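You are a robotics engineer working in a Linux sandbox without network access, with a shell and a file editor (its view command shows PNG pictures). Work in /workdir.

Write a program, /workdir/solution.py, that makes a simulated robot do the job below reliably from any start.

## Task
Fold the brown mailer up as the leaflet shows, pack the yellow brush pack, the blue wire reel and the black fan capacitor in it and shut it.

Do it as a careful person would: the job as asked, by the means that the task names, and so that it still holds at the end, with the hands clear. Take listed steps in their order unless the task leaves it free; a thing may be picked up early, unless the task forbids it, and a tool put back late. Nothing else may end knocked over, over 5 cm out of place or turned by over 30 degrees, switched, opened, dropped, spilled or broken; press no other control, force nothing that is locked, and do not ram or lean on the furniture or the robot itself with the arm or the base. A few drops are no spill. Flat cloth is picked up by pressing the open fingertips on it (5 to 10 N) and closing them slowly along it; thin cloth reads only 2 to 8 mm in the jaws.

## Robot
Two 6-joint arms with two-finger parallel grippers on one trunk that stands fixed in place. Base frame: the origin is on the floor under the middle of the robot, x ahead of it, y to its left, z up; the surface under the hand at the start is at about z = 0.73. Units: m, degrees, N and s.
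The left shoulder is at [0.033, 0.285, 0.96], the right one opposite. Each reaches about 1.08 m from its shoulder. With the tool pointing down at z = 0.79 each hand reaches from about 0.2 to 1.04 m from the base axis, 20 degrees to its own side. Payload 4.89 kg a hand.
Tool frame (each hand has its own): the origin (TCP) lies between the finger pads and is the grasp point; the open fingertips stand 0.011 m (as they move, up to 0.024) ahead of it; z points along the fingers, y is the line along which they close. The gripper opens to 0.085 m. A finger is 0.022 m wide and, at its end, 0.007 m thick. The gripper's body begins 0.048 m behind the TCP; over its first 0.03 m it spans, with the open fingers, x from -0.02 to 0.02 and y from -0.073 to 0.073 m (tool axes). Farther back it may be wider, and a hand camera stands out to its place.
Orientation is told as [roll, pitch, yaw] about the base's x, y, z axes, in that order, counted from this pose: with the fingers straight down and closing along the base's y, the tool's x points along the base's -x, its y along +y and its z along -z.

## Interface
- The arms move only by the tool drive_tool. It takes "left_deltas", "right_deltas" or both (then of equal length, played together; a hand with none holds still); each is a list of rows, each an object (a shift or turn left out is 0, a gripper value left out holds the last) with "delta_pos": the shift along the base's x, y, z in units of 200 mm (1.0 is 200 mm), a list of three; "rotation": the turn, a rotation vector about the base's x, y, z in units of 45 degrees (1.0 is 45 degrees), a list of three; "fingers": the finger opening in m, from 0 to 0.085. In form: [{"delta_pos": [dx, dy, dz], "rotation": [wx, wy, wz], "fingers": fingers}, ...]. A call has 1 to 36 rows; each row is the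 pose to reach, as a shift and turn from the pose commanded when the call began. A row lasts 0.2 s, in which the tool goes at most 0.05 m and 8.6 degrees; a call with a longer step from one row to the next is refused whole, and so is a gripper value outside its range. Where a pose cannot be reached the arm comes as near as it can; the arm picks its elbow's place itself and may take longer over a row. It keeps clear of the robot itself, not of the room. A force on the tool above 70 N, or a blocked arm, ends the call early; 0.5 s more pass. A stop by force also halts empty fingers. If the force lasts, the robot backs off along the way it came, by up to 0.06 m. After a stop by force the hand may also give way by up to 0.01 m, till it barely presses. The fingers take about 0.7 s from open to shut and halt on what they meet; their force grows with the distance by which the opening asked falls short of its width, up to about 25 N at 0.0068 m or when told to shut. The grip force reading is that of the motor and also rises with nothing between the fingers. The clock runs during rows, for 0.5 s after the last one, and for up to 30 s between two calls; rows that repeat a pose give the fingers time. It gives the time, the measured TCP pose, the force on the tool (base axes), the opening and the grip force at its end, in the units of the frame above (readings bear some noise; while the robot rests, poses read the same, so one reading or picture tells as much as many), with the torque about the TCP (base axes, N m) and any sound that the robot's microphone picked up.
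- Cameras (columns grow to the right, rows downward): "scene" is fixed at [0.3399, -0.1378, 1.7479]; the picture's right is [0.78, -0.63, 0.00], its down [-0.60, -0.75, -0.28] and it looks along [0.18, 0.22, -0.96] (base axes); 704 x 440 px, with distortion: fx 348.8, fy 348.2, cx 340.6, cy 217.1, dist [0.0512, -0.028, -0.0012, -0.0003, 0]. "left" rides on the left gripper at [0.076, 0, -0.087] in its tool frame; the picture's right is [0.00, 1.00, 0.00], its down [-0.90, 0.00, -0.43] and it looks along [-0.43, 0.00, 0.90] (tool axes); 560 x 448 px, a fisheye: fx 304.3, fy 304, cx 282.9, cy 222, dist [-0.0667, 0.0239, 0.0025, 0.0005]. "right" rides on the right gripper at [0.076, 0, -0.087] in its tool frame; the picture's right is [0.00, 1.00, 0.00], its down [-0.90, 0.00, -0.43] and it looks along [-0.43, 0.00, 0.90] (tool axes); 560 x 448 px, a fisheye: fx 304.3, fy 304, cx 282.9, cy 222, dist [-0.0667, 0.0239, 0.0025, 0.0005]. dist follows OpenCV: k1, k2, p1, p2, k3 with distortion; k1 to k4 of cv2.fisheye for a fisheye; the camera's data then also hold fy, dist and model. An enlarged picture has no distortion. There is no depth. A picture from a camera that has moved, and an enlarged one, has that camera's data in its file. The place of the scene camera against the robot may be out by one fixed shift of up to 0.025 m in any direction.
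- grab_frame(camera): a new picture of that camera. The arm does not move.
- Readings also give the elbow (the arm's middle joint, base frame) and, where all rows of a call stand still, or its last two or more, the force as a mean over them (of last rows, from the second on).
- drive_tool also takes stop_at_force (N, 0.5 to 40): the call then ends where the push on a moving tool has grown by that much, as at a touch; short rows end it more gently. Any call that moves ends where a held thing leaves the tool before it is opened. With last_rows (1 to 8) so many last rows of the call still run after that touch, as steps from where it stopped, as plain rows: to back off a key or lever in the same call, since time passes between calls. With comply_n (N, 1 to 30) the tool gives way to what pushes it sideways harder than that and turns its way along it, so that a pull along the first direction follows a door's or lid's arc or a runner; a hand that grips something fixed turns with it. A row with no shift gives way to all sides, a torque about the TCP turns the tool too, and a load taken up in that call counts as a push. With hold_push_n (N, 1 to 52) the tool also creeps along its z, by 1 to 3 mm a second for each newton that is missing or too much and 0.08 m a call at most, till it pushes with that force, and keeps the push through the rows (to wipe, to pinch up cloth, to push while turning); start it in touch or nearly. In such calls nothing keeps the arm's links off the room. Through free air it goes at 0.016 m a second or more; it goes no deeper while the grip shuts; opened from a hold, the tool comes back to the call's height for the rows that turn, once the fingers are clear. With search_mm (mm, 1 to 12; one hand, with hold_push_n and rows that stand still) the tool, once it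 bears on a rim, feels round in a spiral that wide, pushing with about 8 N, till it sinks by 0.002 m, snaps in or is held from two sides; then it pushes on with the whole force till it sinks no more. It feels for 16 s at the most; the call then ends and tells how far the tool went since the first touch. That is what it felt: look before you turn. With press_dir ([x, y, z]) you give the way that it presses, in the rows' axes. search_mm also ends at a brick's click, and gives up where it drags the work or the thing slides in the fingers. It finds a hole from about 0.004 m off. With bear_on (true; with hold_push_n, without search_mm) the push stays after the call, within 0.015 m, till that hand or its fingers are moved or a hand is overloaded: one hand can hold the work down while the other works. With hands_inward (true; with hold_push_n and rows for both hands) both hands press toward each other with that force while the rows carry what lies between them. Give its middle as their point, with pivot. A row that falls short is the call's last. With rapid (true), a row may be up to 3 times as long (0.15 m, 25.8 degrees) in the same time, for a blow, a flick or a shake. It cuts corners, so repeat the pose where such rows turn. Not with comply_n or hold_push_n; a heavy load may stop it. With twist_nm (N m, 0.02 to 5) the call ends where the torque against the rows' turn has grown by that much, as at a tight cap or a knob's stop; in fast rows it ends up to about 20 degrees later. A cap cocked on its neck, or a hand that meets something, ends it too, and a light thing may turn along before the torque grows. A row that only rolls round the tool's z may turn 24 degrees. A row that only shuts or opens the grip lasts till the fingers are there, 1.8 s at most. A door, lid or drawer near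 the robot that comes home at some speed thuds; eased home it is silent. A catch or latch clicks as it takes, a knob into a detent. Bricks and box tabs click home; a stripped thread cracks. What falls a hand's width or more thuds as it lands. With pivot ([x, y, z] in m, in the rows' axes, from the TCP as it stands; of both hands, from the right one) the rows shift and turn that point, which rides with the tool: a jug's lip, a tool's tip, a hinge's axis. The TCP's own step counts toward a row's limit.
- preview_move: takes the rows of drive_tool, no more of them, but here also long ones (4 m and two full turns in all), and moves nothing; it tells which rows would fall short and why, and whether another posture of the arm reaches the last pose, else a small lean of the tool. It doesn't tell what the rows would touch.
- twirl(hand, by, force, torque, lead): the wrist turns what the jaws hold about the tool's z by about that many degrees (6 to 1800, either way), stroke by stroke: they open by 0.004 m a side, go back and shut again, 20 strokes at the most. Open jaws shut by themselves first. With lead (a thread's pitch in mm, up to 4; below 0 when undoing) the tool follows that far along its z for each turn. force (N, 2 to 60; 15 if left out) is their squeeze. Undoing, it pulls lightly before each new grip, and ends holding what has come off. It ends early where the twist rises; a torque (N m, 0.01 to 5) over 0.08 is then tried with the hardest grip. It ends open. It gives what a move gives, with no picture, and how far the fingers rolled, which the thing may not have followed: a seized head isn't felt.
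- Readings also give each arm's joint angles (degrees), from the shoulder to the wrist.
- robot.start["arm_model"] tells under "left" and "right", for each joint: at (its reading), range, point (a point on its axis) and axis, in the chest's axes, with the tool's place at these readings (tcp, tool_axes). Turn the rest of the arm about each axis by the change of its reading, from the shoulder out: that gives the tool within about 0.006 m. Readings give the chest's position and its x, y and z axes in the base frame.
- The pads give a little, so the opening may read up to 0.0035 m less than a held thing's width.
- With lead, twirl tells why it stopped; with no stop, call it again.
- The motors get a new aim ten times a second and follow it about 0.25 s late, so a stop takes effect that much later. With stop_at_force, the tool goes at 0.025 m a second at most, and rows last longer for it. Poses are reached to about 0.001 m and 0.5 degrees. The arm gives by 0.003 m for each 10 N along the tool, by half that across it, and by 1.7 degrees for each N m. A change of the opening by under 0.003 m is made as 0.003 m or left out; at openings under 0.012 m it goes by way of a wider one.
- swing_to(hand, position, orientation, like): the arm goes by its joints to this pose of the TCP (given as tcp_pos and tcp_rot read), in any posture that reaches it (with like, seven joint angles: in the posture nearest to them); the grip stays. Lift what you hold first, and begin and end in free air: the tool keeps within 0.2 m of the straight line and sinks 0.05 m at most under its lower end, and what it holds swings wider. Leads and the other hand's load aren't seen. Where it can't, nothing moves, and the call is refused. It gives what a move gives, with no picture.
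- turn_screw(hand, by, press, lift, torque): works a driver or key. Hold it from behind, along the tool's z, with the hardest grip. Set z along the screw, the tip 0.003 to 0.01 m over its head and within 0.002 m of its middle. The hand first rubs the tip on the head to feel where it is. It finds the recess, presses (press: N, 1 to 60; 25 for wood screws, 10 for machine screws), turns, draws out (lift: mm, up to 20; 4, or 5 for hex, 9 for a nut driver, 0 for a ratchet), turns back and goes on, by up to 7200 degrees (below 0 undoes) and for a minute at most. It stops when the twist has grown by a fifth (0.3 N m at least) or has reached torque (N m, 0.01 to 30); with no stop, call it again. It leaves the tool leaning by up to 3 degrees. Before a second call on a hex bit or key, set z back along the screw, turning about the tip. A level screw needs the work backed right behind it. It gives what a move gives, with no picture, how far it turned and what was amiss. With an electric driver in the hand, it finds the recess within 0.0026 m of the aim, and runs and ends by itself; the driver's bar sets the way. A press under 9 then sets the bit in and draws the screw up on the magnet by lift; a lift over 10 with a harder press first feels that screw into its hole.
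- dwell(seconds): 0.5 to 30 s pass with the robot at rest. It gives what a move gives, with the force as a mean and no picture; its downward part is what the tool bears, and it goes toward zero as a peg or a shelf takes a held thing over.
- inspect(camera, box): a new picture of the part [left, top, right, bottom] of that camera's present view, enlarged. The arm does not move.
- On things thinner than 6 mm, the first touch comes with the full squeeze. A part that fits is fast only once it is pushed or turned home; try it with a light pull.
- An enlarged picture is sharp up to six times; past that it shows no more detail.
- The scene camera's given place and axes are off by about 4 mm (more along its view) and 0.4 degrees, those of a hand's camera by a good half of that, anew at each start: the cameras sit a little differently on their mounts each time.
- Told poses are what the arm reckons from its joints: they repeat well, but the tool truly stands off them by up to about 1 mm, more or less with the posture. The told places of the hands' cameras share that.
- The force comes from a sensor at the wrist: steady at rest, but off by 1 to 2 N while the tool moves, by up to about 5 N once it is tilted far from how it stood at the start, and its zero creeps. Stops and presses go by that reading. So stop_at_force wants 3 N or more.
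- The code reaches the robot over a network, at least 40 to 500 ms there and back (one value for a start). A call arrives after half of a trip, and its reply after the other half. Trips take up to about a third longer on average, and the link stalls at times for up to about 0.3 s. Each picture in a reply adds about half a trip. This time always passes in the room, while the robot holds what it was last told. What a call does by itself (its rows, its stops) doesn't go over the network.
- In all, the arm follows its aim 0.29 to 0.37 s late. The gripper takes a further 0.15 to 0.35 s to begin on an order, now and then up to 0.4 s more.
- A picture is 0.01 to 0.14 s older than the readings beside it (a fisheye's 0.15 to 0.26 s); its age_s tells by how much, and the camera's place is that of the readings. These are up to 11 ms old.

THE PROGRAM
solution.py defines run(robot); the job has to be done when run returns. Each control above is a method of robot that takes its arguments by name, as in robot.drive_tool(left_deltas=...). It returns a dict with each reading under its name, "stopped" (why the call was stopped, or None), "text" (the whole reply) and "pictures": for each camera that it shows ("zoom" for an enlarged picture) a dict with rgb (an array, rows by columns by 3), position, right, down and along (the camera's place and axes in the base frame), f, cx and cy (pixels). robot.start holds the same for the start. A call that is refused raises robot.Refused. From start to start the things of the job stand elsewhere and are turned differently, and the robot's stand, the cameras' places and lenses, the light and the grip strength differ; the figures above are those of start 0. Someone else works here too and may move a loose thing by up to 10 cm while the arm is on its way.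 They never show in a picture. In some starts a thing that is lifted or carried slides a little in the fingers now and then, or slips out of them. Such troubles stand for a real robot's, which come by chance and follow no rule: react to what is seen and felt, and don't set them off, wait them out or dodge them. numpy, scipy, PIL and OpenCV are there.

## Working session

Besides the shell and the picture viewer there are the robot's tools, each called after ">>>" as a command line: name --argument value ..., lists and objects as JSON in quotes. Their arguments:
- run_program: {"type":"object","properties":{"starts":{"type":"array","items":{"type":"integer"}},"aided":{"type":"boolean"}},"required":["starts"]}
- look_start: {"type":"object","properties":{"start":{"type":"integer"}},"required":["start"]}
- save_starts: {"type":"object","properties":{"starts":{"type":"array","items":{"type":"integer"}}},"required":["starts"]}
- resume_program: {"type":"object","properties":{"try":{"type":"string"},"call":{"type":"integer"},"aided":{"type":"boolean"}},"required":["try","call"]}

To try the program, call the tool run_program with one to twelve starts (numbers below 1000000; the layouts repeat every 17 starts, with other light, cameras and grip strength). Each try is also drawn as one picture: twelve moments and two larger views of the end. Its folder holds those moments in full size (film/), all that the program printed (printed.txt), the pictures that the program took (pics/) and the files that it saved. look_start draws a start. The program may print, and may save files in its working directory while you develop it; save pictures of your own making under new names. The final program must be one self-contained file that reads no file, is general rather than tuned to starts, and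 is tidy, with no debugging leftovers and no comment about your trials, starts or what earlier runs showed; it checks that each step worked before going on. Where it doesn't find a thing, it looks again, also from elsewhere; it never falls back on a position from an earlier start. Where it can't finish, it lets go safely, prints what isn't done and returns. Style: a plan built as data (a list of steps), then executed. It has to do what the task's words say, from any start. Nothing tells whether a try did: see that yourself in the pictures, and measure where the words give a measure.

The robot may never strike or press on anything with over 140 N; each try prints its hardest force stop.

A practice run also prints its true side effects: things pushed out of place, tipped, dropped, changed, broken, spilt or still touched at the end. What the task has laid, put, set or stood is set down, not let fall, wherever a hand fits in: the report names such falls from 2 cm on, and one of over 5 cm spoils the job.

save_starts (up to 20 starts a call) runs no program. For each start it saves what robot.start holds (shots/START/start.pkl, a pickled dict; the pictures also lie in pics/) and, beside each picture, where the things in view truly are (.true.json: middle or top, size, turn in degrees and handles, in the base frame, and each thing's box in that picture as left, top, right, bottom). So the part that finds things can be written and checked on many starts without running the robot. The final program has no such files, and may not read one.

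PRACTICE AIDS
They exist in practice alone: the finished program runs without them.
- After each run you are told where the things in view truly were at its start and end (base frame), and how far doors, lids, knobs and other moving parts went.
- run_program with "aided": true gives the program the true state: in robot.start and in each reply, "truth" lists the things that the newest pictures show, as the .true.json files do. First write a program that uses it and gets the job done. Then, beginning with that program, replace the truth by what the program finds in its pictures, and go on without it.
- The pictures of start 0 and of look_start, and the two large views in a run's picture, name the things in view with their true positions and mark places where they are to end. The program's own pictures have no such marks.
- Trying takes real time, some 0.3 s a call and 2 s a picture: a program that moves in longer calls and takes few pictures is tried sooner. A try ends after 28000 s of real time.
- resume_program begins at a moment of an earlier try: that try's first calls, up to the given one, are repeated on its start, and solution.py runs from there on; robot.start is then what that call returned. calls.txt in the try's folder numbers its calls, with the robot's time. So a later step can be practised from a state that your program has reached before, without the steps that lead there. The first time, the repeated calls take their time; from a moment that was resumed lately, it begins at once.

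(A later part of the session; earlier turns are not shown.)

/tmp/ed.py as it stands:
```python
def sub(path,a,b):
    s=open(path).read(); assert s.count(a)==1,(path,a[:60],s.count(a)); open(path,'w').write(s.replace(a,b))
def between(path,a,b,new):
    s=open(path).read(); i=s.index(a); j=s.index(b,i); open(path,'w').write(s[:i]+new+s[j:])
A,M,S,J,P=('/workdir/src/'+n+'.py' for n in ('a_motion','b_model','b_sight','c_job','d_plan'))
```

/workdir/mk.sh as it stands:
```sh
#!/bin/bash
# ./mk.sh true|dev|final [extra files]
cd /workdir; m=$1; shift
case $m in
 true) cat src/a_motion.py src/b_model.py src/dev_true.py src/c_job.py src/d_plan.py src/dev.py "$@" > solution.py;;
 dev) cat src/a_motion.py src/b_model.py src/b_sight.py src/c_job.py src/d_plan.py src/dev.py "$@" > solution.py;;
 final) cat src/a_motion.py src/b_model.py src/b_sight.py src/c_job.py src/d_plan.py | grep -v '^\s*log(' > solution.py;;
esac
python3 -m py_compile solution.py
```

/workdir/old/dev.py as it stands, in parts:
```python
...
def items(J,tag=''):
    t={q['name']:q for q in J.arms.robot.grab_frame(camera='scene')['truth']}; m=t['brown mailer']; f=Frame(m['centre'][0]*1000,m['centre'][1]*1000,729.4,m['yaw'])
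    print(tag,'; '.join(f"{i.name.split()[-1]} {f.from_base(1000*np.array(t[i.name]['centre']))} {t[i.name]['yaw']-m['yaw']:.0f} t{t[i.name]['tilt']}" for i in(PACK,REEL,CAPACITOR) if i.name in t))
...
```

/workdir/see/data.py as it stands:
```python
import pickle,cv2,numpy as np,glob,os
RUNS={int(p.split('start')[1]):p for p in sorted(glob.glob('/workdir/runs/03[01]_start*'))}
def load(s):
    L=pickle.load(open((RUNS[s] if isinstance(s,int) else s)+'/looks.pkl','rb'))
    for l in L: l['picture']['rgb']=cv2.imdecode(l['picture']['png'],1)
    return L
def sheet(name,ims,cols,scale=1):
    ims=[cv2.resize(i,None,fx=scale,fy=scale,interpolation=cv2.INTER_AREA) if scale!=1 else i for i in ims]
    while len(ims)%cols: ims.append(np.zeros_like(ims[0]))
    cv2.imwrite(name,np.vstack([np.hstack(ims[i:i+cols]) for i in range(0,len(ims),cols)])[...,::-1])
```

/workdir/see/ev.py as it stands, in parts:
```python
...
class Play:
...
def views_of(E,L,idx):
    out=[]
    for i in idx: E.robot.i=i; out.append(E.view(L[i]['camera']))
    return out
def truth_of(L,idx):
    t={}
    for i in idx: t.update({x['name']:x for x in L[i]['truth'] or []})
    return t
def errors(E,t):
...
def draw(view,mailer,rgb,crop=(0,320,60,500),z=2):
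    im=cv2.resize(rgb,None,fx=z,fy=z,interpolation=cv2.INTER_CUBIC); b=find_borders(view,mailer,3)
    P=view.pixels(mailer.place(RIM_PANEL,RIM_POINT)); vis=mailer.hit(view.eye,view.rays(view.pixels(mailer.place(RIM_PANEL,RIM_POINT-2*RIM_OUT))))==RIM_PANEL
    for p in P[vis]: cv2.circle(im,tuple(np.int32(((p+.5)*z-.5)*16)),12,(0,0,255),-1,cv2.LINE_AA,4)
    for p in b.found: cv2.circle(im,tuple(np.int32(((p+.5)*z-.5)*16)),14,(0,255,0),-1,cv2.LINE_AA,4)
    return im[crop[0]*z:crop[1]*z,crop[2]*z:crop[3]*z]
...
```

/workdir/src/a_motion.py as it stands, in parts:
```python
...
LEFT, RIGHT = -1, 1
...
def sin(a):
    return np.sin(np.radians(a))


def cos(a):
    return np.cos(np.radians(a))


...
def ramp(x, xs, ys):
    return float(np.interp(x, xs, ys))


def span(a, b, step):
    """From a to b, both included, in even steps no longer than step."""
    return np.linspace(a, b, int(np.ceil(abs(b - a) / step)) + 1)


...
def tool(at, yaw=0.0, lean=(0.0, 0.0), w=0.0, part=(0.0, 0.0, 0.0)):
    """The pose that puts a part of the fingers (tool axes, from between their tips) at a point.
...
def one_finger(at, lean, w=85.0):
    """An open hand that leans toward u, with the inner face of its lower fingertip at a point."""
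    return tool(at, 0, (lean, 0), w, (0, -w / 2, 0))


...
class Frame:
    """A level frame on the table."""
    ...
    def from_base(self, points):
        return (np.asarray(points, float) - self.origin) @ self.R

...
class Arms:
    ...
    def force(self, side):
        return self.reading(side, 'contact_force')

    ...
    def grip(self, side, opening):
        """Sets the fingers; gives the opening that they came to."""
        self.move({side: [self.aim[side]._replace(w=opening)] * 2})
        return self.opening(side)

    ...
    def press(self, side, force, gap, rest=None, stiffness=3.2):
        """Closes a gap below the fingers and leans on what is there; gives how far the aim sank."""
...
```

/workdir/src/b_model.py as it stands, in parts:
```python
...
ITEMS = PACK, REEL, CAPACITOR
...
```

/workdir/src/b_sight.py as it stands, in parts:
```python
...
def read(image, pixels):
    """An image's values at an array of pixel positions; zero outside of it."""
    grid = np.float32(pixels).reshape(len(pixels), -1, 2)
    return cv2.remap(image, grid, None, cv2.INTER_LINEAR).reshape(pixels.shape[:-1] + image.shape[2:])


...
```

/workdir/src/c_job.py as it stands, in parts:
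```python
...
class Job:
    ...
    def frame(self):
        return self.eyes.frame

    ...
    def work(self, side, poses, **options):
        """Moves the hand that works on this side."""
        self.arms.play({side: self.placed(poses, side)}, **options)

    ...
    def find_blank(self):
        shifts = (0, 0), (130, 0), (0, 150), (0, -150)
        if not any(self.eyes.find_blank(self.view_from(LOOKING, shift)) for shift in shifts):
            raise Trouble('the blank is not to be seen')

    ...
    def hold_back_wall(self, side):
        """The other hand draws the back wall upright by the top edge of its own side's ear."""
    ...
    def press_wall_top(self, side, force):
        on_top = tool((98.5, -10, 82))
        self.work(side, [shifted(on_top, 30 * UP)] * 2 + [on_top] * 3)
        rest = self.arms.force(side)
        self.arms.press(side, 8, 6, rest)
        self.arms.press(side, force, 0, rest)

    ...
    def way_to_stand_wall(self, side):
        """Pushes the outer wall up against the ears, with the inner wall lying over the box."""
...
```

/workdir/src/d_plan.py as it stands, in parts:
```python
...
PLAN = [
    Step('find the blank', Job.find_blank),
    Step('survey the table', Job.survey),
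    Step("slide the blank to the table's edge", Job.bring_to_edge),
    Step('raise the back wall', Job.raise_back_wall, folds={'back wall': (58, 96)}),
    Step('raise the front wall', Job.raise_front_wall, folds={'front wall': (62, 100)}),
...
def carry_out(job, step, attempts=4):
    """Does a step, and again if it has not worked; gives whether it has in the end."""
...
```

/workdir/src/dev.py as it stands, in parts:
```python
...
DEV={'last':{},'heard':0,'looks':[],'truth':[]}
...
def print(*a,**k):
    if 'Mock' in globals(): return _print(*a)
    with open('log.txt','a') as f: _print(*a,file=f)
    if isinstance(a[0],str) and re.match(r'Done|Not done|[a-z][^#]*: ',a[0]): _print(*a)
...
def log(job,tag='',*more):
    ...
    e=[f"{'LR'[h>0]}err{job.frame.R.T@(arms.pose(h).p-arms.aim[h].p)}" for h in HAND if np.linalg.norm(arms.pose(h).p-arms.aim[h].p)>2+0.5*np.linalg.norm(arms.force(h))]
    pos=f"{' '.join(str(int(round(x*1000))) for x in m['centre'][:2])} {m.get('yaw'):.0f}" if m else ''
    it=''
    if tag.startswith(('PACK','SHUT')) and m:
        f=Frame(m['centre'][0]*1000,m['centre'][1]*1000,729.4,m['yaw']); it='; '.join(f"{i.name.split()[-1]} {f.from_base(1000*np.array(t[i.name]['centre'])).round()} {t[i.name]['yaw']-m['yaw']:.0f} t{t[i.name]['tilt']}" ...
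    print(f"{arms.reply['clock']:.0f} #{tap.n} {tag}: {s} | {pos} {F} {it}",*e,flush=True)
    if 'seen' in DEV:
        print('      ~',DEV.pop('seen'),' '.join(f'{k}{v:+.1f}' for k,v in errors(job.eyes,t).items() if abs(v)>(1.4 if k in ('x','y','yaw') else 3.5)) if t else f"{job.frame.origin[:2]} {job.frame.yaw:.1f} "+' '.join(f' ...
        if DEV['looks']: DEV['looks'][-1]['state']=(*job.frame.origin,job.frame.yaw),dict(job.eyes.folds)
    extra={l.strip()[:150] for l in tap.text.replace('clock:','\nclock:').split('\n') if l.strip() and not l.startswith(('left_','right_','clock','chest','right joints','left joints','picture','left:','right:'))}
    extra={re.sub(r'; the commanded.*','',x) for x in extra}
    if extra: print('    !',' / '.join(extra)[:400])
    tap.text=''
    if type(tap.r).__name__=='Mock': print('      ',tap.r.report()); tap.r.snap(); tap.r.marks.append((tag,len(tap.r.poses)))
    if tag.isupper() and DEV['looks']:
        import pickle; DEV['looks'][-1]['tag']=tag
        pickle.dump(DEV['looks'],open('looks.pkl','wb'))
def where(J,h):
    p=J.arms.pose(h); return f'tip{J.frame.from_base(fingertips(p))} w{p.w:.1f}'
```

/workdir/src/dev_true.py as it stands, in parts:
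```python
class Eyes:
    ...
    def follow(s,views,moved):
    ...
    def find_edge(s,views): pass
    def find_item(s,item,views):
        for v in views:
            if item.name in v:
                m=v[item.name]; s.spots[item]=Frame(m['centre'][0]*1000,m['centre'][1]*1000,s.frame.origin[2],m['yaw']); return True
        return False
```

```bash
cd /workdir; cut -c1-190 runs/032_start105/log.txt | head -70; for s in 102 103 104; do echo == $s; grep -A12 "back wall held" runs/032_start$s/log.txt | head -13 | cut -c1-170; done
```

```text
6 #6 FIND THE BLANK:  | 552 105 -116  
      ~ 0.98 0 y+3.7
    ! taken
14 #11 table [np.float64(729.0333188707945), np.float64(728.8332057048111)]:  | 552 105 -116 L[0 -1 5] R[1 0 5] 
      ~yellow err [ 3.4 -0.2] 0 0.71@551,-265 0.52@546,-259
      ~blue err [-2.6  1.2] 0 0.61@691,-301 0.84@689,-302
      ~black err [-3.4  3.7] 0 0.81@612,386 0.57@714,680 0.64@613,379 0.77@613,377 0.65@617,378 0.63@612,378 0.69@613,379
32 #23 SURVEY THE TABLE:  | 552 105 -116  
      ~ 0.98 0 
    ! taken
46 #32 dragged [-72.2 -60.6  25.6]:  | 494 52 -96  
      ~ 0.97 0 
    ! taken
59 #40 dragged [-14.3  -6.9   5.9]:  | 485 46 -92  
      ~ 0.95 0 
    ! taken
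71 #48 dragged [-5.1 -0.4  1.9]:  | 483 46 -91  
      ~ 0.95 0 
    ! taken
73 #51 SLIDE THE BLANK TO THE TABLE'S EDGE:  | 483 46 -91  
      ~ 0.96 0 
    ! taken
80 #53 seesaw: F=-4 | 478 46 -91 L[1 -2 3] 
95 #59 creased: F=0 B=22 | 478 47 -91 L[-1 -1 26] 
107 #64 back wall over: lid=17 lbe=-2 | 477 47 -91 L[2 -1 23] R[0 2 2] 
121 #69 RAISE THE BACK WALL: lid=5 | 477 47 -91  
      ~ 0.95 0 
    ! taken
135 #74 front wall over: F=138 B=76 lfe=-5 rfe=-5 | 477 47 -91 L[0 1 29] R[3 -4 6] 
149 #80 RAISE THE FRONT WALL: F=80 lfe=-1 rfe=-1 | 476 48 -91  
      ~ 0.89 0 
    ! taken
163 #84 back ear over: B=74 rbe=155 | 476 48 -91 L[-1 0 28] 
179 #87 front ear over: F=77 rfe=154 rbe=91 | 476 48 -91 L[-1 0 27] 
190 #92 TURN IN THE RIGHT EARS: rfe=90 | 476 48 -91  
      ~ 0.91 0 F-3.5
    ! taken
204 #98 back ear over: lbe=153 | 476 48 -91 L[-1 -3 -1] R[1 1 24] 
220 #101 front ear over: lfe=156 lbe=90 | 476 48 -91 L[1 2 0] R[1 -1 24] 
231 #106 TURN IN THE LEFT EARS: lfe=91 | 476 47 -91  
      ~ 0.91 0 F-3.6
    ! taken
240 #109 tilted tip[ 39.7 -42.5  80.8] w2.7: F=90 B=68 | 481 47 -91 L[3 1 -1] 
248 #113 outer wall up: lo=90 lt=8 li=6 | 476 46 -91 R[1 -1 10] 
256 #118 RAISE THE LEFT OUTER WALL: F=81 lo=41 lt=1 li=1 | 476 47 -91  
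      ~ 0.88 0 F-6.3
    ! taken
264 #121 tilted tip[-39.7 -42.9  81.4] w2.7: F=90 B=66 | 480 47 -91  
276 #128 outer wall up: ro=90 rt=7 ri=6 | 476 48 -90 L[-2 -1 12] 
284 #133 RAISE THE RIGHT OUTER WALL: F=81 rt=1 ri=1 | 475 48 -91  
      ~ 0.89 0 
    ! taken
296 #140 back wall held 23 1.3: B=86 | 475 48 -91 L[-1 -5 10] 
302 #141 pushed: rfe=96 rbe=100 rt=68 ri=12 | 476 48 -91 L[0 -5 10] R[2 0 3] 
306 #143 rolled: rfe=94 rbe=91 rt=73 ri=46 | 476 48 -91 L[0 -5 10] R[0 -1 4] 
    ! stopped in row 7 (right hand): the held thing left the tool
308 #144 rolled: rfe=90 rt=71 ri=80 | 476 49 -91 L[-1 -6 11] 
312 #146 squeezed tip[98.7  0.5 10.3] w9.5: lbe=92 rt=69 ri=111 | 477 49 -92 L[1 -5 8] R[-6 2 0] 
325 #153 seated tip[98.2 -9.6 76.5] w0.0: B=77 rfe=87 rbe=88 ro=47 rt=46 ri=70 | 488 60 -91 R[3 -4 27] 
334 #157 squeezed tip[97.3  1.2 19.4] w41.0: F=88 B=75 rfe=72 rbe=74 ro=0 rt=18 ri=133 | 482 85 -89 R[-8 1 18] 
roll down the right inner wall: the inner wall does not come down
338 #158 TROUBLE: F=81 ro=8 rt=40 ri=75 | 482 84 -89  
344 #163 ROLL DOWN THE RIGHT INNER WALL: lbe=86 | 482 84 -89  
      ~ 0.88 1 
    ! taken
roll down the right inner wall: the right outer wall rests at 6 degrees
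344 #163 TROUBLE:  | 482 84 -89  
357 #169 back wall held 16 2.2: B=86 lbe=88 lo=36 | 482 84 -89 L[0 -4 10] 
362 #170 pushed: rfe=85 lbe=95 rbe=85 ro=10 rt=54 ri=106 | 485 90 -90 L[-2 -4 7] 
364 #171 rolled: rt=52 | 485 90 -90 L[-1 -4 7] 
== 102
401 #187 back wall held 25 2.2: B=87 lbe=94 | 512 9 -79 L[-1 -4 12] 
407 #188 pushed: rfe=94 rt=68 ri=12 | 511 9 -80 L[1 -3 12] R[3 0 1] 
409 #189 rolled: rt=76 ri=42 | 511 9 -80 L[1 -4 12] R[1 0 3] 
411 #190 rolled: rfe=89 ro=88 ri=74 | 511 9 -80 L[1 -4 12] R[-1 0 2] 
416 #192 squeezed tip[98.4  0.3 10.6] w9.7: ro=90 rt=69 ri=111 | 512 10 -80 L[1 -3 11] R[-5 2 0] 
432 #201 seated tip[ 96.2 -10.2  80.2] w0.0: B=78 lid=3 rfe=87 rbe=96 ro=52 rt=42 ri=73 | 520 4 -78 R[-3 -7 30] 
440 #205 squeezed tip[101.4   2.3  25.4] w69.9: F=83 rfe=79 rbe=91 ro=43 rt=62 ri=55 | 514 25 -77 R[6 2 17] 
roll down the right inner wall: the inner wall does not come down
444 #206 TROUBLE: rfe=72 rbe=77 ro=15 rt=34 | 503 99 -79  
451 #211 ROLL DOWN THE RIGHT INNER WALL: F=81 lbe=88 | 503 99 -79  
      ~ 0.89 2 
    ! taken
roll down the right inner wall: the right outer wall rests at 13 degrees
== 103
327 #140 back wall held 24 1.3: B=85 | 624 4 -89 L[1 -2 12] 
333 #141 pushed: rfe=94 lbe=94 rbe=98 rt=67 ri=12 | 623 5 -89 L[0 -2 12] R[2 -1 4] 
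336 #142 rolled: rbe=91 rt=79 ri=37 | 623 5 -89 L[0 -3 11] R[0 3 5] 
340 #144 rolled: rfe=89 ri=68 | 624 4 -89 L[3 -3 12] R[-1 0 3] 
    ! stopped in row 7 (right hand): the held thing left the tool
345 #146 squeezed tip[98.6  0.6 11.1] w9.6: lbe=92 rt=70 ri=110 | 625 5 -89 L[1 -3 12] R[-3 1 0] 
360 #154 seated tip[98.1 -9.5 77.3] w0.0: B=83 | 625 5 -89 R[3 -6 26] 
370 #158 squeezed tip[100.4  -0.1  10.4] w9.2: rt=66 ri=114 | 624 4 -88  
roll down the right inner wall: the right hand found nothing to press on
380 #164 TROUBLE: rt=69 ri=111 | 614 4 -89  
roll down the right inner wall: the mailer is not to be seen
406 #176 TROUBLE:  | 569 -175 19  
      ~ 0.24 5 x+54.3 y+178.7 yaw-107.5 B-17.4 ro-46.3 ri-90.0
== 104
315 #153 back wall held 24 0.8: B=86 | 422 71 -89 L[-1 -4 12] 
321 #154 pushed: rfe=94 lbe=92 rbe=96 rt=69 ri=13 | 422 72 -89 L[1 -4 10] R[2 0 4] 
323 #155 rolled: rbe=91 rt=76 ri=41 | 422 72 -89 L[0 -4 10] R[0 0 4] 
327 #157 rolled: rfe=89 ri=74 | 422 72 -90 L[0 -5 13] R[-1 -1 4] 
    ! stopped in row 7 (right hand): the held thing left the tool
332 #159 squeezed tip[98.9  1.  10.9] w9.6: lbe=94 rt=69 ri=111 | 424 73 -90 L[2 -4 10] R[-5 3 1] 
344 #165 seated tip[97.7 -9.3 75. ] w0.0: B=77 rbe=88 ro=49 rt=51 ri=64 | 432 89 -90 R[4 -6 26] 
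353 #169 squeezed tip[98.   1.3 18. ] w38.8: F=89 B=75 rfe=76 rbe=80 ro=0 rt=31 ri=128 | 425 104 -87 R[-5 1 12] 
roll down the right inner wall: the inner wall does not come down
356 #170 TROUBLE: F=81 ro=10 rt=42 ri=73 | 425 102 -87  
363 #175 ROLL DOWN THE RIGHT INNER WALL: lbe=88 | 425 102 -87  
      ~ 0.86 0 F-5.4 lid+3.6
    ! taken
```

```bash
cd /workdir && ls runs/028_start4; cat runs/028_start4/printed.txt | cut -c1-190 | head -50; ls ex
```

```text
calls.txt
film
film.png
first.png
pics
printed.txt
solution.py
z_end.png
250 on ear 3.3: F=82 B=66 lid=4 lfe=90 lbe=91 lo=41 lt=1 li=1 rt=1 ri=1 | 425 50 732 -90.0 t0 L[-1.2 0.8 3.3] R[-0.7 -0.1 0.6]
252 drawn: F=82 B=86 lid=4 lfe=90 lbe=90 lo=41 lt=1 li=1 ri=1 rw=1 | 425 50 732 -90.0 t0 L[-0. -0.5 5.1] R[-0.7 0.1 0.5]
255 held: F=82 B=87 lid=4 lfe=90 lbe=90 lo=41 lt=1 li=1 ri=1 rw=1 | 425 50 732 -90.0 t0 L[-1.5 -2.5 10.2] R[-0.6 0.2 0.5]
260 pushed: lfe=90 rfe=90 lbe=91 rbe=90 lo=41 lt=1 ro=90 rt=60 ri=24 rw=1 F~82 B~87 | 425 50 732 -90.0 t0 L[-0.4 -2.9 10.1] R[1.9 -1.2 4. ]
264 roll150: lfe=90 rfe=89 lbe=91 rbe=90 lo=41 lt=1 li=1 ro=88 rt=71 ri=76 F~82 B~87 | 425 50 731 -90.0 t0 L[-0.1 -2.6 9.2] R[-2.5 0.5 2.4]
270 squeezed tip[98.8  0.6 11.8] w9.5: lfe=90 rfe=90 lbe=91 rbe=90 lo=40 lt=1 li=1 ro=90 rt=71 ri=110 F~83 B~90 | 427 51 731 -91.0 t0 L[0.2 -3.3 12.7] R[-4.8 1.8 1.5]
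    ! stopped in row 10 (right hand): the held thing left the tool; the commanded pose is now the measured one
273 done: lfe=90 rfe=90 lbe=91 rbe=90 lo=40 lt=1 ro=90 rt=71 ri=109 F~83 B~90 | 427 51 732 -91.0 t0 L[-1. -2.2 12.7] R[-0.7 -0.4 -0.3]
277 let go: F=83 B=91 lid=2 tuck=1 rfe=90 rbe=90 li=1 ro=90 rt=71 ri=109 | 427 51 731 -91.0 t0 L[1.8 0.2 -0.3] R[-0.2 -0.8 0.2]
283 seat 8 tip[97.3 -9.5 77. ] w0.0: F=84 B=84 lid=2 tuck=1 rfe=90 rbe=90 li=1 ro=90 rt=72 ri=107 | 427 51 731 -91.0 t0 L[2.1 0. -0.2] R[0.5 -2.1 7.2]
286 seat 16 tip[96.8 -9.7 76.1] w0.0: F=84 B=84 lid=2 tuck=1 rfe=90 rbe=90 li=1 ro=90 rt=80 ri=100 | 427 51 731 -91.0 t0 L[1.6 -0.1 0.1] R[0.5 -1.7 16.6]
288 seat 26 tip[96.4 -9.8 75.2] w0.0: F=88 B=88 lid=2 tuck=1 rfe=90 rbe=90 li=1 ro=90 rt=90 ri=90 | 427 51 731 -91.0 t0 L[1.9 0.1 0.1] R[-0.8 -4. 24.3]
    ! heard: click, clickclock: 288.0 / heard: click, click
_finger_force: 0.0
left_joint angles: [-24.9, -18.8, 0.0, 133.2, 100.4, 63.3, -29.1]
left_elbow: [-0.0611, 0.3561, 1.362]
right_tcp_pos: [0.4156, -0.0454, 0.8294]
right_tcp_rot: [0.3, -0.2, -0.6]
right_contact_force: [-4.0, 0.9, 24.3]
right_wrist_torque: [-0.13, 0.03, -0.01]
right_gripper_width: 0.0
right_finger_force: 34.5
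right_joint angles: [31.3, 18.7, 0.0, 119.4, 138.4, 89.8, 31.9]
right_elbow: [0.173, -0.3429, 1.3629]
right joints allow a turn about the tool's z of: [140.0, -200.0]
chest position: [-0.0004, 0.0, 0.96]
chest axes: [[1.0, 0.0, 0.0004], [0.0, 1.0, 0.0], [-0.0004, 0.0, 1.0]] ['stopped', 'text', 'clock', 'left_tcp_pos', 'left_tcp_rot', 'left_contact_force', 'left_wrist_torque', 'left_gripper_w
289 lifted: F=88 B=88 lid=2 tuck=1 rfe=90 rbe=90 li=1 ro=90 rt=90 ri=90 | 427 51 731 -91.0 t0 L[1.7 -0.2 -0.1] R[-0.7 -0.4 0.2]
296 pushed: lfe=90 rfe=90 lbe=90 rbe=90 lo=90 lt=70 li=11 ro=90 rt=92 ri=89 F~88 B~86 | 427 51 731 -91.0 t0 L[1.9 1. 1.6] R[2.6 -4.9 22.9]
301 roll150: lfe=90 rfe=90 lbe=90 rbe=90 lo=90 lt=99 li=46 ro=90 rt=94 ri=87 F~88 B~86 | 427 51 731 -91.0 t0 L[1.3 1. 3.8] R[-0.8 -4. 24.7]
    ! stopped in row 13 (left hand): the held thing left the tool; the commanded pose is now the measured one
306 squeezed tip[-99.9   0.6  12.4] w9.2: lfe=90 rfe=90 lbe=90 rbe=90 lo=90 lt=72 li=108 ro=90 rt=94 ri=86 F~88 B~86 | 427 51 731 -91.0 t0 L[1.6 3.2 4.8] R[-0.3 -3.5 24.8]
309 done: lfe=90 rfe=90 rbe=90 lo=90 lt=80 li=100 ro=90 rt=94 ri=86 F~88 B~85 | 427 51 731 -91.0 t0 L[-0.  0.2 0.5] R[-0.3 -2.6 24.5]
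317 seat 8 tip[-97.8  -9.6  76.1] w0.0: F=89 B=89 lid=3 lfe=90 lbe=90 lo=90 lt=81 li=99 rt=93 | 426 47 731 -91.0 t0 L[0.1 -1.2 9. ] R[-0.3 -0.5 -0.3]
    ! heard: click, clickclock: 315.9 / heard: click, click
320 seat 16 tip[-97.5  -9.9  75.8] w0.0: F=89 B=89 lid=3 lfe=90 lbe=90 lo=90 lt=81 li=98 rt=93 | 426 47 731 -91.0 t0 L[0.6 -2. 17.4] R[-0.2 -0.4 -0.2]
321 seat 26 tip[-97.3  -9.9  75.3] w0.0: F=89 B=89 lid=3 lfe=90 lbe=90 lo=90 lt=87 li=92 rt=93 | 426 47 731 -91.0 t0 L[0.8 -3.3 23.8] R[-0.2 -0.4 -0.2]
322 free: lid=3 tuck=1 lfe=90 rfe=90 rbe=90 lt=87 ro=90 rt=93 ri=86 F~89 B~89 | 425 50 731 -91.0 t0 L[0.4 1.3 -0.2] R[-0.3 -0.6 0.2]
e1.py
e10.py
e11.py
e2.py
e3.py
e4.py
e5.py
e6.py
e7.py
e8.py
e9.py
```

```bash
cd /workdir && sed -n 128,147p runs/032_start105/calls.txt | cut -c1-100; python3 - <<'E'
exec(open('/tmp/ed.py').read())
D='/workdir/src/dev.py'
sub(D,"DEV['looks'][-1]['state']=(*job.frame.origin,job.frame.yaw),dict(job.eyes.folds)","DEV['looks'][-1]['state']=state_of(job)")
open(D,'a').write('''def state_of(job):
    E=job.eyes; fr=lambda f:(*f.origin,f.yaw)
    return dict(frame=fr(E.frame),folds=dict(E.folds),spots={i.name:fr(f) for i,f in E.spots.items()},clicked=set(job.clicked),**{k:getattr(E,k,None) for k in('mounts','card','edge_x','edge_slope','edge_yaw')})
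def restore(robot,run,call):
    import pickle; L=[l for l in pickle.load(open(f'/workdir/runs/{run}/looks.pkl','rb')) if 'state' in l and l['call']<=call]; s=dict(L[-1]['state'])
    job=Job(robot); log(job,'job'); E=job.eyes; job.clicked=s.pop('clicked'); E.frame=Frame(*s.pop('frame')); sp=s.pop('spots'); E.spots={i:Frame(*sp[i.name]) for i in ITEMS if i.name in sp}
    vars(E).update(s); return job
def go_on(job,first,last=None):
    T=[s.title for s in PLAN]; a=[i for i,t in enumerate(T) if t.startswith(first)][0]; b=[i for i,t in enumerate(T) if t.startswith(last)][0] if last else len(T)
    for step in PLAN[a:b+1]:
        if not carry_out(job,step,DEV.get('attempts',4)): print('Not done: '+step.title); return False
    print('Done.'); return True
''')
E
cat > see/up.py <<'E'
from ev import *
for s in (102,103,104,105):
    p=f'/workdir/runs/032_start{s}'; L=load(p); E=Eyes(Play(L)); E.find_blank(views_of(E,L,[0,1])); V=views_of(E,L,range(4,10)); E.frame=Frame(*L[11]['state'][0]); E.find_blank(V); E.find_edge(V)
    for it in ITEMS: E.find_item(it,V)
    for l in L:
        del l['picture']['rgb']
        if 'state' in l: l['state']=dict(frame=l['state'][0],folds=l['state'][1],spots={i.name:(*f.origin,f.yaw) for i,f in E.spots.items()},clicked=set(),**{k:getattr(E,k) for k in('mounts','card','edge_x','edge_slope','edge_yaw')})
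    pickle.dump(L,open(p+'/looks.pkl','wb')); print(s,E.edge_x,E.edge_slope)
E
cd see && python3 up.py; cd ..; cat > ex/s1.py <<'E'
def ang(job,tag):
    log(job,tag+' '+where(job,job.side))
def seat(self,side):
    self.side=side
    def astride(z,w,th=15): return tool((100,20*th/15,z),0,(0,-th),w)
    self.work(side,[one_finger((105.5,0,z),ramp(z,[22,39],[0,15]),ramp(z,[22,39],[32,29])) for z in span(39,22,6)])
    ang(self,'down')
    self.work(side,[astride(20,w) for w in (24,24,18,18,12,12,12)])
    ang(self,'narrow')
    rest=self.arms.force(side)
    for f,gap in ((6,6),(14,0),(22,0),(30,0)):
        self.arms.press(side,f,gap,rest); ang(self,f'press {f}')
    self.arms.grip(side,0); ang(self,'shut')
    for f in (40,50):
        if 'click' in self.arms.heard: break
        self.arms.press(side,f,0,rest); ang(self,f'press {f}')
    self.work(side,[astride(20,30)]*4); ang(self,'open')
def roll(self,side,seat):
    def rolling(g):
        half = (180 - g) / 2
        return one_finger((104.8, 0, 40 - 4 * sin(half)), half, 72 * sin(half) + 9.6 * cos(half))
    way = self.way_to_stand_wall(side); self.work(side, way[:1])
    if -side in self.clicked: self.press_wall_top(-side, 20)
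    else: self.hold_back_wall(side)
    self.arms.heard = ''
    self.work(side, way[1:], step=18); log(self,'pushed')
    self.work(side,[rolling(g) for g in [*span(90,150,6),150]]); log(self,'rolled')
    seat(self,side)
def run(robot):
    job=restore(robot,'032_start105',133); roll(job,RIGHT,seat)
E
./mk.sh dev ex/s1.py
```

```text
128 275.5 s drive_tool
129 278.7 s drive_tool
130 280.8 s drive_tool
131 283.9 s drive_tool
132 284.0 s grab_frame
133 284.2 s grab_frame
134 286.9 s drive_tool
135 289.8 s drive_tool
136 290.9 s drive_tool
137 292.0 s drive_tool
138 293.9 s drive_tool
139 295.0 s drive_tool
140 296.1 s drive_tool
141 302.0 s drive_tool
142 304.6 s drive_tool
143 305.5 s drive_tool
144 307.6 s drive_tool
145 309.5 s drive_tool
146 312.4 s drive_tool
147 315.3 s drive_tool
102 399.24610970367394 0.0
103 548.8869059493172 0.0
104 347.62325483012796 0.0
105 398.33918258294864 0.0
```

>>> resume_program --try "032_start105" --call 133 --aided true

```text
start 105: the program ran to its end; ended at 327 s after 25 calls; force stops 0; side effects: spares box left back ear is still touched; picture: runs/033_start105/film.png
truly, at the start (base frame, m): brown mailer middle [0.552, 0.105, 0.731], turned -116.0 degrees; yellow brush pack middle [0.548, -0.265, 0.738], turned -127.0 degrees; brown mailer inside top [0.556, 0.104, 0.733], turned -116.0 degrees; blue wire reel middle [0.692, -0.303, 0.738], turned 126.0 degrees; black fan capacitor middle [0.615, 0.382, 0.738], turned -179.0 degrees; brown mailer right inner wall middle [0.457, -0.092, 0.731], turned to 0.0 degrees (shut 90.0, open 0.0); brown mailer right back ear middle [0.586, -0.054, 0.731], turned to 0.0 degrees (shut 90.0, open 0.0); brown mailer right wall top middle [0.474,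 -0.057, 0.731], turned to 0.0 degrees (shut 90.0, open 0.0); brown mailer left inner wall middle [0.647, 0.303, 0.731], turned to 0.0 degrees (shut 90.0, open 0.0); brown mailer right outer wall middle [0.492, -0.021, 0.731], turned to 0.0 degrees (shut 90.0, open 0.0); brown mailer left wall top middle [0.63, 0.268, 0.731], turned to 0.0 degrees (shut 90.0, open 0.0); brown mailer right lid wing middle [0.681, -0.089, 0.731], turned to 0.0 degrees (shut 90.0, open 0.0); brown mailer left outer wall middle [0.613, 0.232, 0.731], turned to 0.0 degrees (shut 90.0, open 0.0); brown mailer left front ear middle [0.519, 0.265, 0.731], turned to -0.0 degrees (shut 90.0, open 0.0); brown mailer left back ear middle [0.698, 0.179, 0.731], turned to 0.0 degrees (shut 90.0, open 0.0); brown mailer right front ear middle [0.407, 0.032, 0.731], turned to -0.0 degrees (shut 90.0, open 0.0)
truly, at the end (base frame, m): brown mailer middle [0.489, 0.048, 0.732], turned -89.0 degrees; yellow brush pack middle [0.548, -0.265, 0.738], turned -127.0 degrees; brown mailer inside top [0.493, 0.048, 0.733], turned -89.0 degrees; blue wire reel middle [0.692, -0.303, 0.738], turned 126.0 degrees; black fan capacitor middle [0.615, 0.382, 0.738], turned -179.0 degrees; brown mailer right inner wall middle [0.49, -0.048, 0.769], turned to 96.2 degrees (shut 90.0, open 0.0); brown mailer right outer wall middle [0.49, -0.056, 0.768], turned to 89.7 degrees (shut 90.0, open 0.0); brown mailer right wall top middle [0.49, -0.052, 0.805], turned to 83.2 degrees (shut 90.0, open 0.0); brown mailer right front ear middle [0.454, -0.053, 0.768], turned to 89.6 degrees (shut 90.0, open 0.0); brown mailer right back ear middle [0.525, -0.052, 0.766], turned to 89.6 degrees (shut 90.0, open 0.0); brown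 mailer left back ear middle [0.523, 0.148, 0.766], turned to 90.7 degrees (shut 90.0, open 0.0); brown mailer left lid wing middle [0.545, 0.168, 0.867], turned to 0.0 degrees (shut 90.0, open 0.0); brown mailer left outer wall middle [0.488, 0.18, 0.755], turned to 39.6 degrees (shut 90.0, open 0.0); brown mailer left wall top middle [0.487, 0.21, 0.78], turned to 1.1 degrees (shut 90.0, open 0.0); brown mailer left front ear middle [0.452, 0.147, 0.768], turned to 91.0 degrees (shut 90.0, open 0.0); brown mailer left inner wall middle [0.487, 0.239, 0.807], turned to 1.2 degrees (shut 90.0, open 0.0)
truly, parts that move: brown mailer right inner wall turns from 90 (shut) to 0 (open) degrees: 0 at the start, 0 to 116.3 on the way, 96.2 at the end; brown mailer right back ear turns from 90 (shut) to 0 (open) degrees: 0 at the start, -1.1 to 155.1 on the way, 89.6 at the end; brown mailer right wall top turns from 90 (shut) to 0 (open) degrees: 0 at the start, 0 to 83.2 on the way, 83.2 at the end; brown mailer left inner wall turns from 90 (shut) to 0 (open) degrees: 0 at the start, 0 to 6.4 on the way, 1.2 at the end; brown mailer right outer wall turns from 90 (shut) to 0 (open) degrees: 0 at the start, -0.7 to 91.4 on the way, 89.7 at the end; brown mailer left wall top turns from 90 (shut) to 0 (open) degrees: 0 at the start, -0.4 to 7.6 on the way, 1.1 at the end; brown mailer right lid wing turns from 90 (shut) to 0 (open) degrees: 0 at the start, 0 to 1.1 on the way, 0.9 at the end; brown mailer left outer wall turns from 90 (shut) to 0 (open) degrees: 0 at the start, -0.4 to 90.4 on the way, 39.6 at the end
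```

```bash
cd /workdir; cat $(ls -d runs/* | tail -1)/log.txt | cut -c1-190
```

```text
295 #6 back wall held 23 2.2: F=81 B=84 lid=4 lfe=91 lbe=90 lo=41 | 475 48 -91 L[-1 -5 10] 
301 #7 pushed: rfe=98 rbe=106 ro=91 rt=66 ri=12 | 475 48 -91 L[0 -4 10] R[3 0 3] 
304 #8 rolled: rfe=92 rbe=91 ri=82 | 475 48 -91 L[0 -4 10] R[1 0 2] 
305 #9 down tip[89.  -0.  23.8] w31.9: rfe=90 ro=89 rt=64 ri=93 | 475 48 -91 L[0 -4 10] 
310 #11 narrow tip[99.8 20.2 20.2] w12.2: rt=62 ri=116 | 489 47 -89 L[-1 0 6] 
    ! stopped in row 8 (right hand): the held thing left the tool
315 #15 press 6 tip[99.4 19.9 11.8] w12.2:  | 489 47 -89 L[-1 0 6] R[1 0 6] 
317 #17 press 14 tip[99.5 19.8 10.9] w12.5: rt=66 ri=112 | 489 47 -89 L[-1 0 6] R[3 -1 14] 
319 #19 press 22 tip[99.4 20.  10.4] w12.5: rt=69 ri=108 | 489 47 -89 L[-1 0 6] R[1 -1 21] 
320 #20 press 30 tip[99.3 20.  10.2] w12.5:  | 489 47 -89 L[-1 0 6] R[2 -3 28] 
322 #21 shut tip[100.6  20.1  10. ] w9.9: rt=71 | 489 48 -89 L[0 -1 6] R[5 -2 30] 
324 #23 press 40 tip[100.5  20.7   9.5] w9.9: rt=77 ri=103 | 489 48 -89 L[0 -2 5] R[6 -4 37] 
326 #24 press 50 tip[100.3  20.9   8.9] w9.9: rt=82 ri=98 | 489 48 -89 L[0 -2 5] R[8 -4 50] 
    ! heard: click, click
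327 #25 open tip[99.9 19.7 19.4] w29.6: ri=96 | 489 48 -89 L[0 -5 7] 
```

```bash
cd /workdir && python3 - <<'E'
s=open('ex/s1.py').read()
i=s.index('def ang'); j=s.index('def roll(')
new='''def ang(job,tag):
    t=job.arms.robot.truth; s=''
    if 'brown mailer' in t:
        m=t['brown mailer']; f=Frame(m['centre'][0]*1000,m['centre'][1]*1000,729.4,m['yaw'])
        for k,sg in (('front',-1),('back',1)):
            for h in ('left','right'):
                n=f'brown mailer {h} {k} ear'
                if n in t:
                    c=f.from_base(1000*np.array(t[n]['centre'])); s+=f" {k[0].upper()}~{np.degrees(np.arctan2(c[2]-1.5,sg*c[1]-64))-39.6:.0f}"; break
    log(job,tag+' '+where(job,job.side)+s)
def seat(self,side):
    self.side=side
    def astride(z,w,th=16): return tool((100,0,z),0,(0,-th),w)
    self.work(side,[one_finger((105.5,0,z),ramp(z,[22,39],[0,15]),ramp(z,[22,39],[32,29])) for z in span(39,22,6)])
    ang(self,'down')
    self.work(side,[astride(18,w) for w in (24,24,18,18,12,12,12)])
    ang(self,'narrow')
    rest=self.arms.force(side)
    for f,gap in ((6,6),(14,0),(22,0),(30,0),(38,0)):
        self.arms.press(side,f,gap,rest); ang(self,f'press {f}')
    self.arms.grip(side,0); ang(self,'shut')
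    for f in (44,52):
        if 'click' in self.arms.heard: break
        self.arms.press(side,f,0,rest); ang(self,f'press {f}')
    self.work(side,[astride(20,30)]*4); ang(self,'open')
'''
open('ex/s1.py','w').write(s[:i]+new+s[j:])
E
./mk.sh dev ex/s1.py
```

```text
(no output)
```

>>> resume_program --try "032_start105" --call 133 --aided true

```text
start 105: the program ran to its end; ended at 325 s after 23 calls; force stops 0; side effects: spares box left back ear is still touched; picture: runs/034_start105/film.png
truly, at the start (base frame, m): brown mailer middle [0.552, 0.105, 0.731], turned -116.0 degrees; yellow brush pack middle [0.548, -0.265, 0.738], turned -127.0 degrees; brown mailer inside top [0.556, 0.104, 0.733], turned -116.0 degrees; blue wire reel middle [0.692, -0.303, 0.738], turned 126.0 degrees; black fan capacitor middle [0.615, 0.382, 0.738], turned -179.0 degrees; brown mailer right inner wall middle [0.457, -0.092, 0.731], turned to 0.0 degrees (shut 90.0, open 0.0); brown mailer right back ear middle [0.586, -0.054, 0.731], turned to 0.0 degrees (shut 90.0, open 0.0); brown mailer right wall top middle [0.474, -0.057, 0.731], turned to 0.0 degrees (shut 90.0, open 0.0); brown mailer left inner wall middle [0.647, 0.303, 0.731], turned to 0.0 degrees (shut 90.0, open 0.0); brown mailer right outer wall middle [0.492, -0.021, 0.731], turned to 0.0 degrees (shut 90.0, open 0.0); brown mailer left wall top middle [0.63, 0.268, 0.731], turned to 0.0 degrees (shut 90.0, open 0.0); brown mailer right lid wing middle [0.681, -0.089, 0.731], turned to 0.0 degrees (shut 90.0, open 0.0); brown mailer left outer wall middle [0.613, 0.232, 0.731], turned to 0.0 degrees (shut 90.0, open 0.0); brown mailer left front ear middle [0.519,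 0.265, 0.731], turned to -0.0 degrees (shut 90.0, open 0.0); brown mailer left back ear middle [0.698, 0.179, 0.731], turned to 0.0 degrees (shut 90.0, open 0.0); brown mailer right front ear middle [0.407, 0.032, 0.731], turned to -0.0 degrees (shut 90.0, open 0.0)
truly, at the end (base frame, m): brown mailer middle [0.477, 0.048, 0.732], turned -91.0 degrees; yellow brush pack middle [0.548, -0.265, 0.738], turned -127.0 degrees; brown mailer inside top [0.481, 0.048, 0.733], turned -91.0 degrees; blue wire reel middle [0.692, -0.303, 0.738], turned 126.0 degrees; black fan capacitor middle [0.615, 0.382, 0.738], turned -179.0 degrees; brown mailer right inner wall middle [0.475, -0.049, 0.77], turned to 105.3 degrees (shut 90.0, open 0.0); brown mailer right outer wall middle [0.475, -0.056, 0.768], turned to 89.8 degrees (shut 90.0, open 0.0); brown mailer right front ear middle [0.436, -0.052, 0.77], turned to 89.6 degrees (shut 90.0, open 0.0); brown mailer right wall top middle [0.475, -0.052, 0.806], turned to 74.0 degrees (shut 90.0, open 0.0); brown mailer right back ear middle [0.512, -0.053, 0.768], turned to 89.6 degrees (shut 90.0, open 0.0); brown mailer left back ear middle [0.516, 0.147, 0.768], turned to 90.2 degrees (shut 90.0, open 0.0); brown mailer left lid wing middle [0.546, 0.166, 0.867], turned to 0.0 degrees (shut 90.0, open 0.0); brown mailer left wall top middle [0.48, 0.209, 0.781], turned to 1.2 degrees (shut 90.0, open 0.0); brown mailer left outer wall middle [0.479, 0.179, 0.755], turned to 40.5 degrees (shut 90.0, open 0.0); brown mailer left front ear middle [0.439, 0.148, 0.77], turned to 91.1 degrees (shut 90.0, open 0.0); brown mailer left inner wall middle [0.48, 0.238, 0.808], turned to 1.2 degrees (shut 90.0, open 0.0)
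truly, parts that move: brown mailer right inner wall turns from 90 (shut) to 0 (open) degrees: 0 at the start, 0 to 109.3 on the way, 105.3 at the end; brown mailer right back ear turns from 90 (shut) to 0 (open) degrees: 0 at the start, 0 to 101.6 on the way, 89.6 at the end; brown mailer right wall top turns from 90 (shut) to 0 (open) degrees: 0 at the start, 0 to 74 on the way, 74 at the end; brown mailer left inner wall turns from 90 (shut) to 0 (open) degrees: 0 at the start, 0 to 1.3 on the way, 1.2 at the end; brown mailer right outer wall turns from 90 (shut) to 0 (open) degrees: 0 at the start, 0 to 91 on the way, 89.8 at the end; brown mailer left wall top turns from 90 (shut) to 0 (open) degrees: 0 at the start, 0 to 1.2 on the way, 1.2 at the end; brown mailer right lid wing turns from 90 (shut) to 0 (open) degrees: 0 at the start, 0 to 1 on the way, 0.9 at the end; brown mailer left outer wall turns from 90 (shut) to 0 (open) degrees: 0 at the start, 0 to 40.6 on the way, 40.5 at the end
```

```bash
cd /workdir; cat $(ls -d runs/* | tail -1)/log.txt | cut -c1-190
```

```text
295 #6 back wall held 23 2.2: F=81 B=85 lid=4 lfe=91 lbe=90 lo=41 | 475 48 -91 L[-1 -5 10] 
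301 #7 pushed: rfe=96 rbe=102 ro=91 rt=65 ri=13 | 475 48 -91 L[-1 -4 10] R[3 1 3] 
305 #9 rolled: rfe=89 lbe=92 rbe=91 ro=89 rt=71 ri=77 | 475 49 -91 L[-2 -6 13] R[0 0 3] 
    ! stopped in row 12 (right hand): the held thing left the tool
307 #10 down tip[89.5  0.  22.6] w31.5 F~82 B~85: ri=88 | 475 49 -91 L[-1 -6 13] 
310 #11 narrow tip[99.4 -0.2 17.7] w12.2 F~82 B~86: rt=69 ri=108 | 476 48 -91 L[0 -6 12] 
313 #13 press 6 tip[99.6 -0.4 11.7] w12.2 F~82 B~87: lbe=90 | 477 47 -91 L[0 -6 12] R[-1 -2 4] 
    ! stopped in row 2 (right hand): the held thing left the tool
315 #15 press 14 tip[99.6 -0.3 11.5] w12.2 F~82 B~87:  | 477 48 -91 L[0 -5 11] R[1 -4 12] 
316 #16 press 22 tip[99.6 -0.3 11.2] w11.8 F~82 B~87:  | 477 48 -91 L[0 -5 11] R[2 -5 19] 
317 #17 press 30 tip[99.5 -0.2 11. ] w12.2 F~82 B~87:  | 477 48 -91 L[0 -5 11] R[3 -6 27] 
318 #18 press 38 tip[99.6 -0.3 10.6] w12.2 F~82 B~87:  | 477 48 -91 L[0 -5 11] R[4 -7 34] 
320 #19 shut tip[100.3  -0.3  10.5] w10.6 F~82 B~87:  | 477 48 -91 L[0 -7 12] R[5 -5 35] 
322 #21 press 44 tip[100.4  -0.2  10.4] w9.1 F~82 B~87: rt=72 | 477 48 -91 L[-1 -6 11] R[8 -6 45] 
323 #22 press 52 tip[100.4  -0.2  10.3] w9.1 F~82 B~87: rt=74 ri=106 | 477 48 -91 L[-1 -7 11] R[9 -6 51] 
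324 #23 open tip[99.7 -0.3 20. ] w30.4 F~82 B~86:  | 477 48 -91 L[-1 -6 11] 
```

```bash
cd /workdir && grep -B8 -A14 "rests at 104" runs/032_start102/log.txt | cut -c1-150 | grep -v taken; cd see; cat >> ev.py <<'E'
def set_state(E,s):
    s=dict(s); s.pop('clicked'); E.frame=Frame(*s.pop('frame')); sp=s.pop('spots'); E.spots={i:Frame(*sp[i.name]) for i in ITEMS if i.name in sp}; vars(E).update(s); E.folds=dict(E.folds)
def run_of(p):
    L=load(glob.glob(f'/workdir/runs/{p}*')[0]); return L,Eyes(Play(L)),[i for i,l in enumerate(L) if 'state' in l]
E
cat > e8.py <<'E'
from ev import *
L,E,I=run_of('032_start102'); print([(i,L[i].get('tag')) for i in I])
k=[n for n,i in enumerate(I) if L[i].get('tag') in('RAISE THE FRONT WALL','TROUBLE')][0]; i=I[k]
set_state(E,L[I[k-1]]['state']); V=views_of(E,L,[i-1,i]); E.follow(V,{'front wall':(62,100)}); print(E.agreement,E.attempts,errors(E,truth_of(L,[i-1,i])))
sheet('/workdir/m1.png',[draw(v,E.mailer,L[j]['picture']['rgb']) for v,j in zip(V,(i-1,i))],2)
E
python3 e8.py
```

```text
146 #87 back wall over: lid=17 lbe=-2 | 477 2 -89 L[-1 0 23] 
160 #92 RAISE THE BACK WALL: lid=5 | 477 2 -89  
      ~ 0.98 0 
172 #96 front wall over: F=138 B=76 lfe=-5 rfe=-5 | 478 2 -89 L[-1 -2 29] R[0 -3 7] 
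186 #102 RAISE THE FRONT WALL: F=80 lfe=-1 rfe=-1 | 477 2 -89  
      ~ 0.87 0 F+23.3
raise the front wall: the front wall rests at 104 degrees
186 #102 TROUBLE:  | 477 2 -89  
203 #109 front wall over: F=118 B=74 | 496 4 -84 L[-1 0 34] R[0 -2 4] 
217 #115 RAISE THE FRONT WALL: F=80 | 494 4 -84  
      ~ 0.86 0 F+21.2
raise the front wall: the front wall rests at 101 degrees
217 #115 TROUBLE:  | 494 4 -84  
232 #121 front wall over: F=118 B=72 | 512 8 -79 L[0 0 33] R[-2 -2 3] 
247 #127 RAISE THE FRONT WALL: F=80 | 511 8 -79 L[-2 0 -2] 
      ~ 0.92 0 
260 #131 back ear over: B=74 rbe=153 | 511 8 -79 L[-1 -1 27] 
277 #134 front ear over: F=78 rfe=154 rbe=90 | 511 8 -79 L[0 -1 26] 
290 #139 TURN IN THE RIGHT EARS: rfe=90 | 511 8 -79  
[(3, 'FIND THE BLANK'), (11, 'SURVEY THE TABLE'), (13, None), (15, None), (17, None), (19, None), (21, None), (23, "SLIDE THE BLANK TO THE TABLE'S EDGE"), (25, 'RAISE THE BACK WALL'), (27, 'TROUBLE'), (29, 'TROUBLE'), (31, 'RAISE THE FRONT WALL'), (33, 'TURN IN THE RIGHT EARS'), (35, 'TURN IN THE LEFT EARS'), (37, 'RAISE THE LEFT OUTER WALL'), (39, 'TROUBLE'), (41, 'TROUBLE'), (45, 'TROUBLE'), (47, 'TROUBLE'), (49, 'TROUBLE')]
0.875 0 {'x': np.float64(-0.15065843548035218), 'y': np.float64(-0.6769773194312083), 'yaw': np.float64(0.13276109528226243), 'F': np.float64(23.33354606513558), 'lid': np.float64(1.1429108774656642), 'tuck': np.float64(-1.3000270064601727), 'lfe': np.float64(1.0003481330088029), 'lbe': np.float64(1.100282236469614), 'lw': np.float64(6.994949822562656e-05), 'lo': np.float64(0.0008387622839400217), 'rfe': np.float64(1.0000872956939364), 'rbe': np.float64(1.1003342321012886), 'rw': np.float64(-1.0996953015833226), 'ro': np.float64(0.002309145801711845)}
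```

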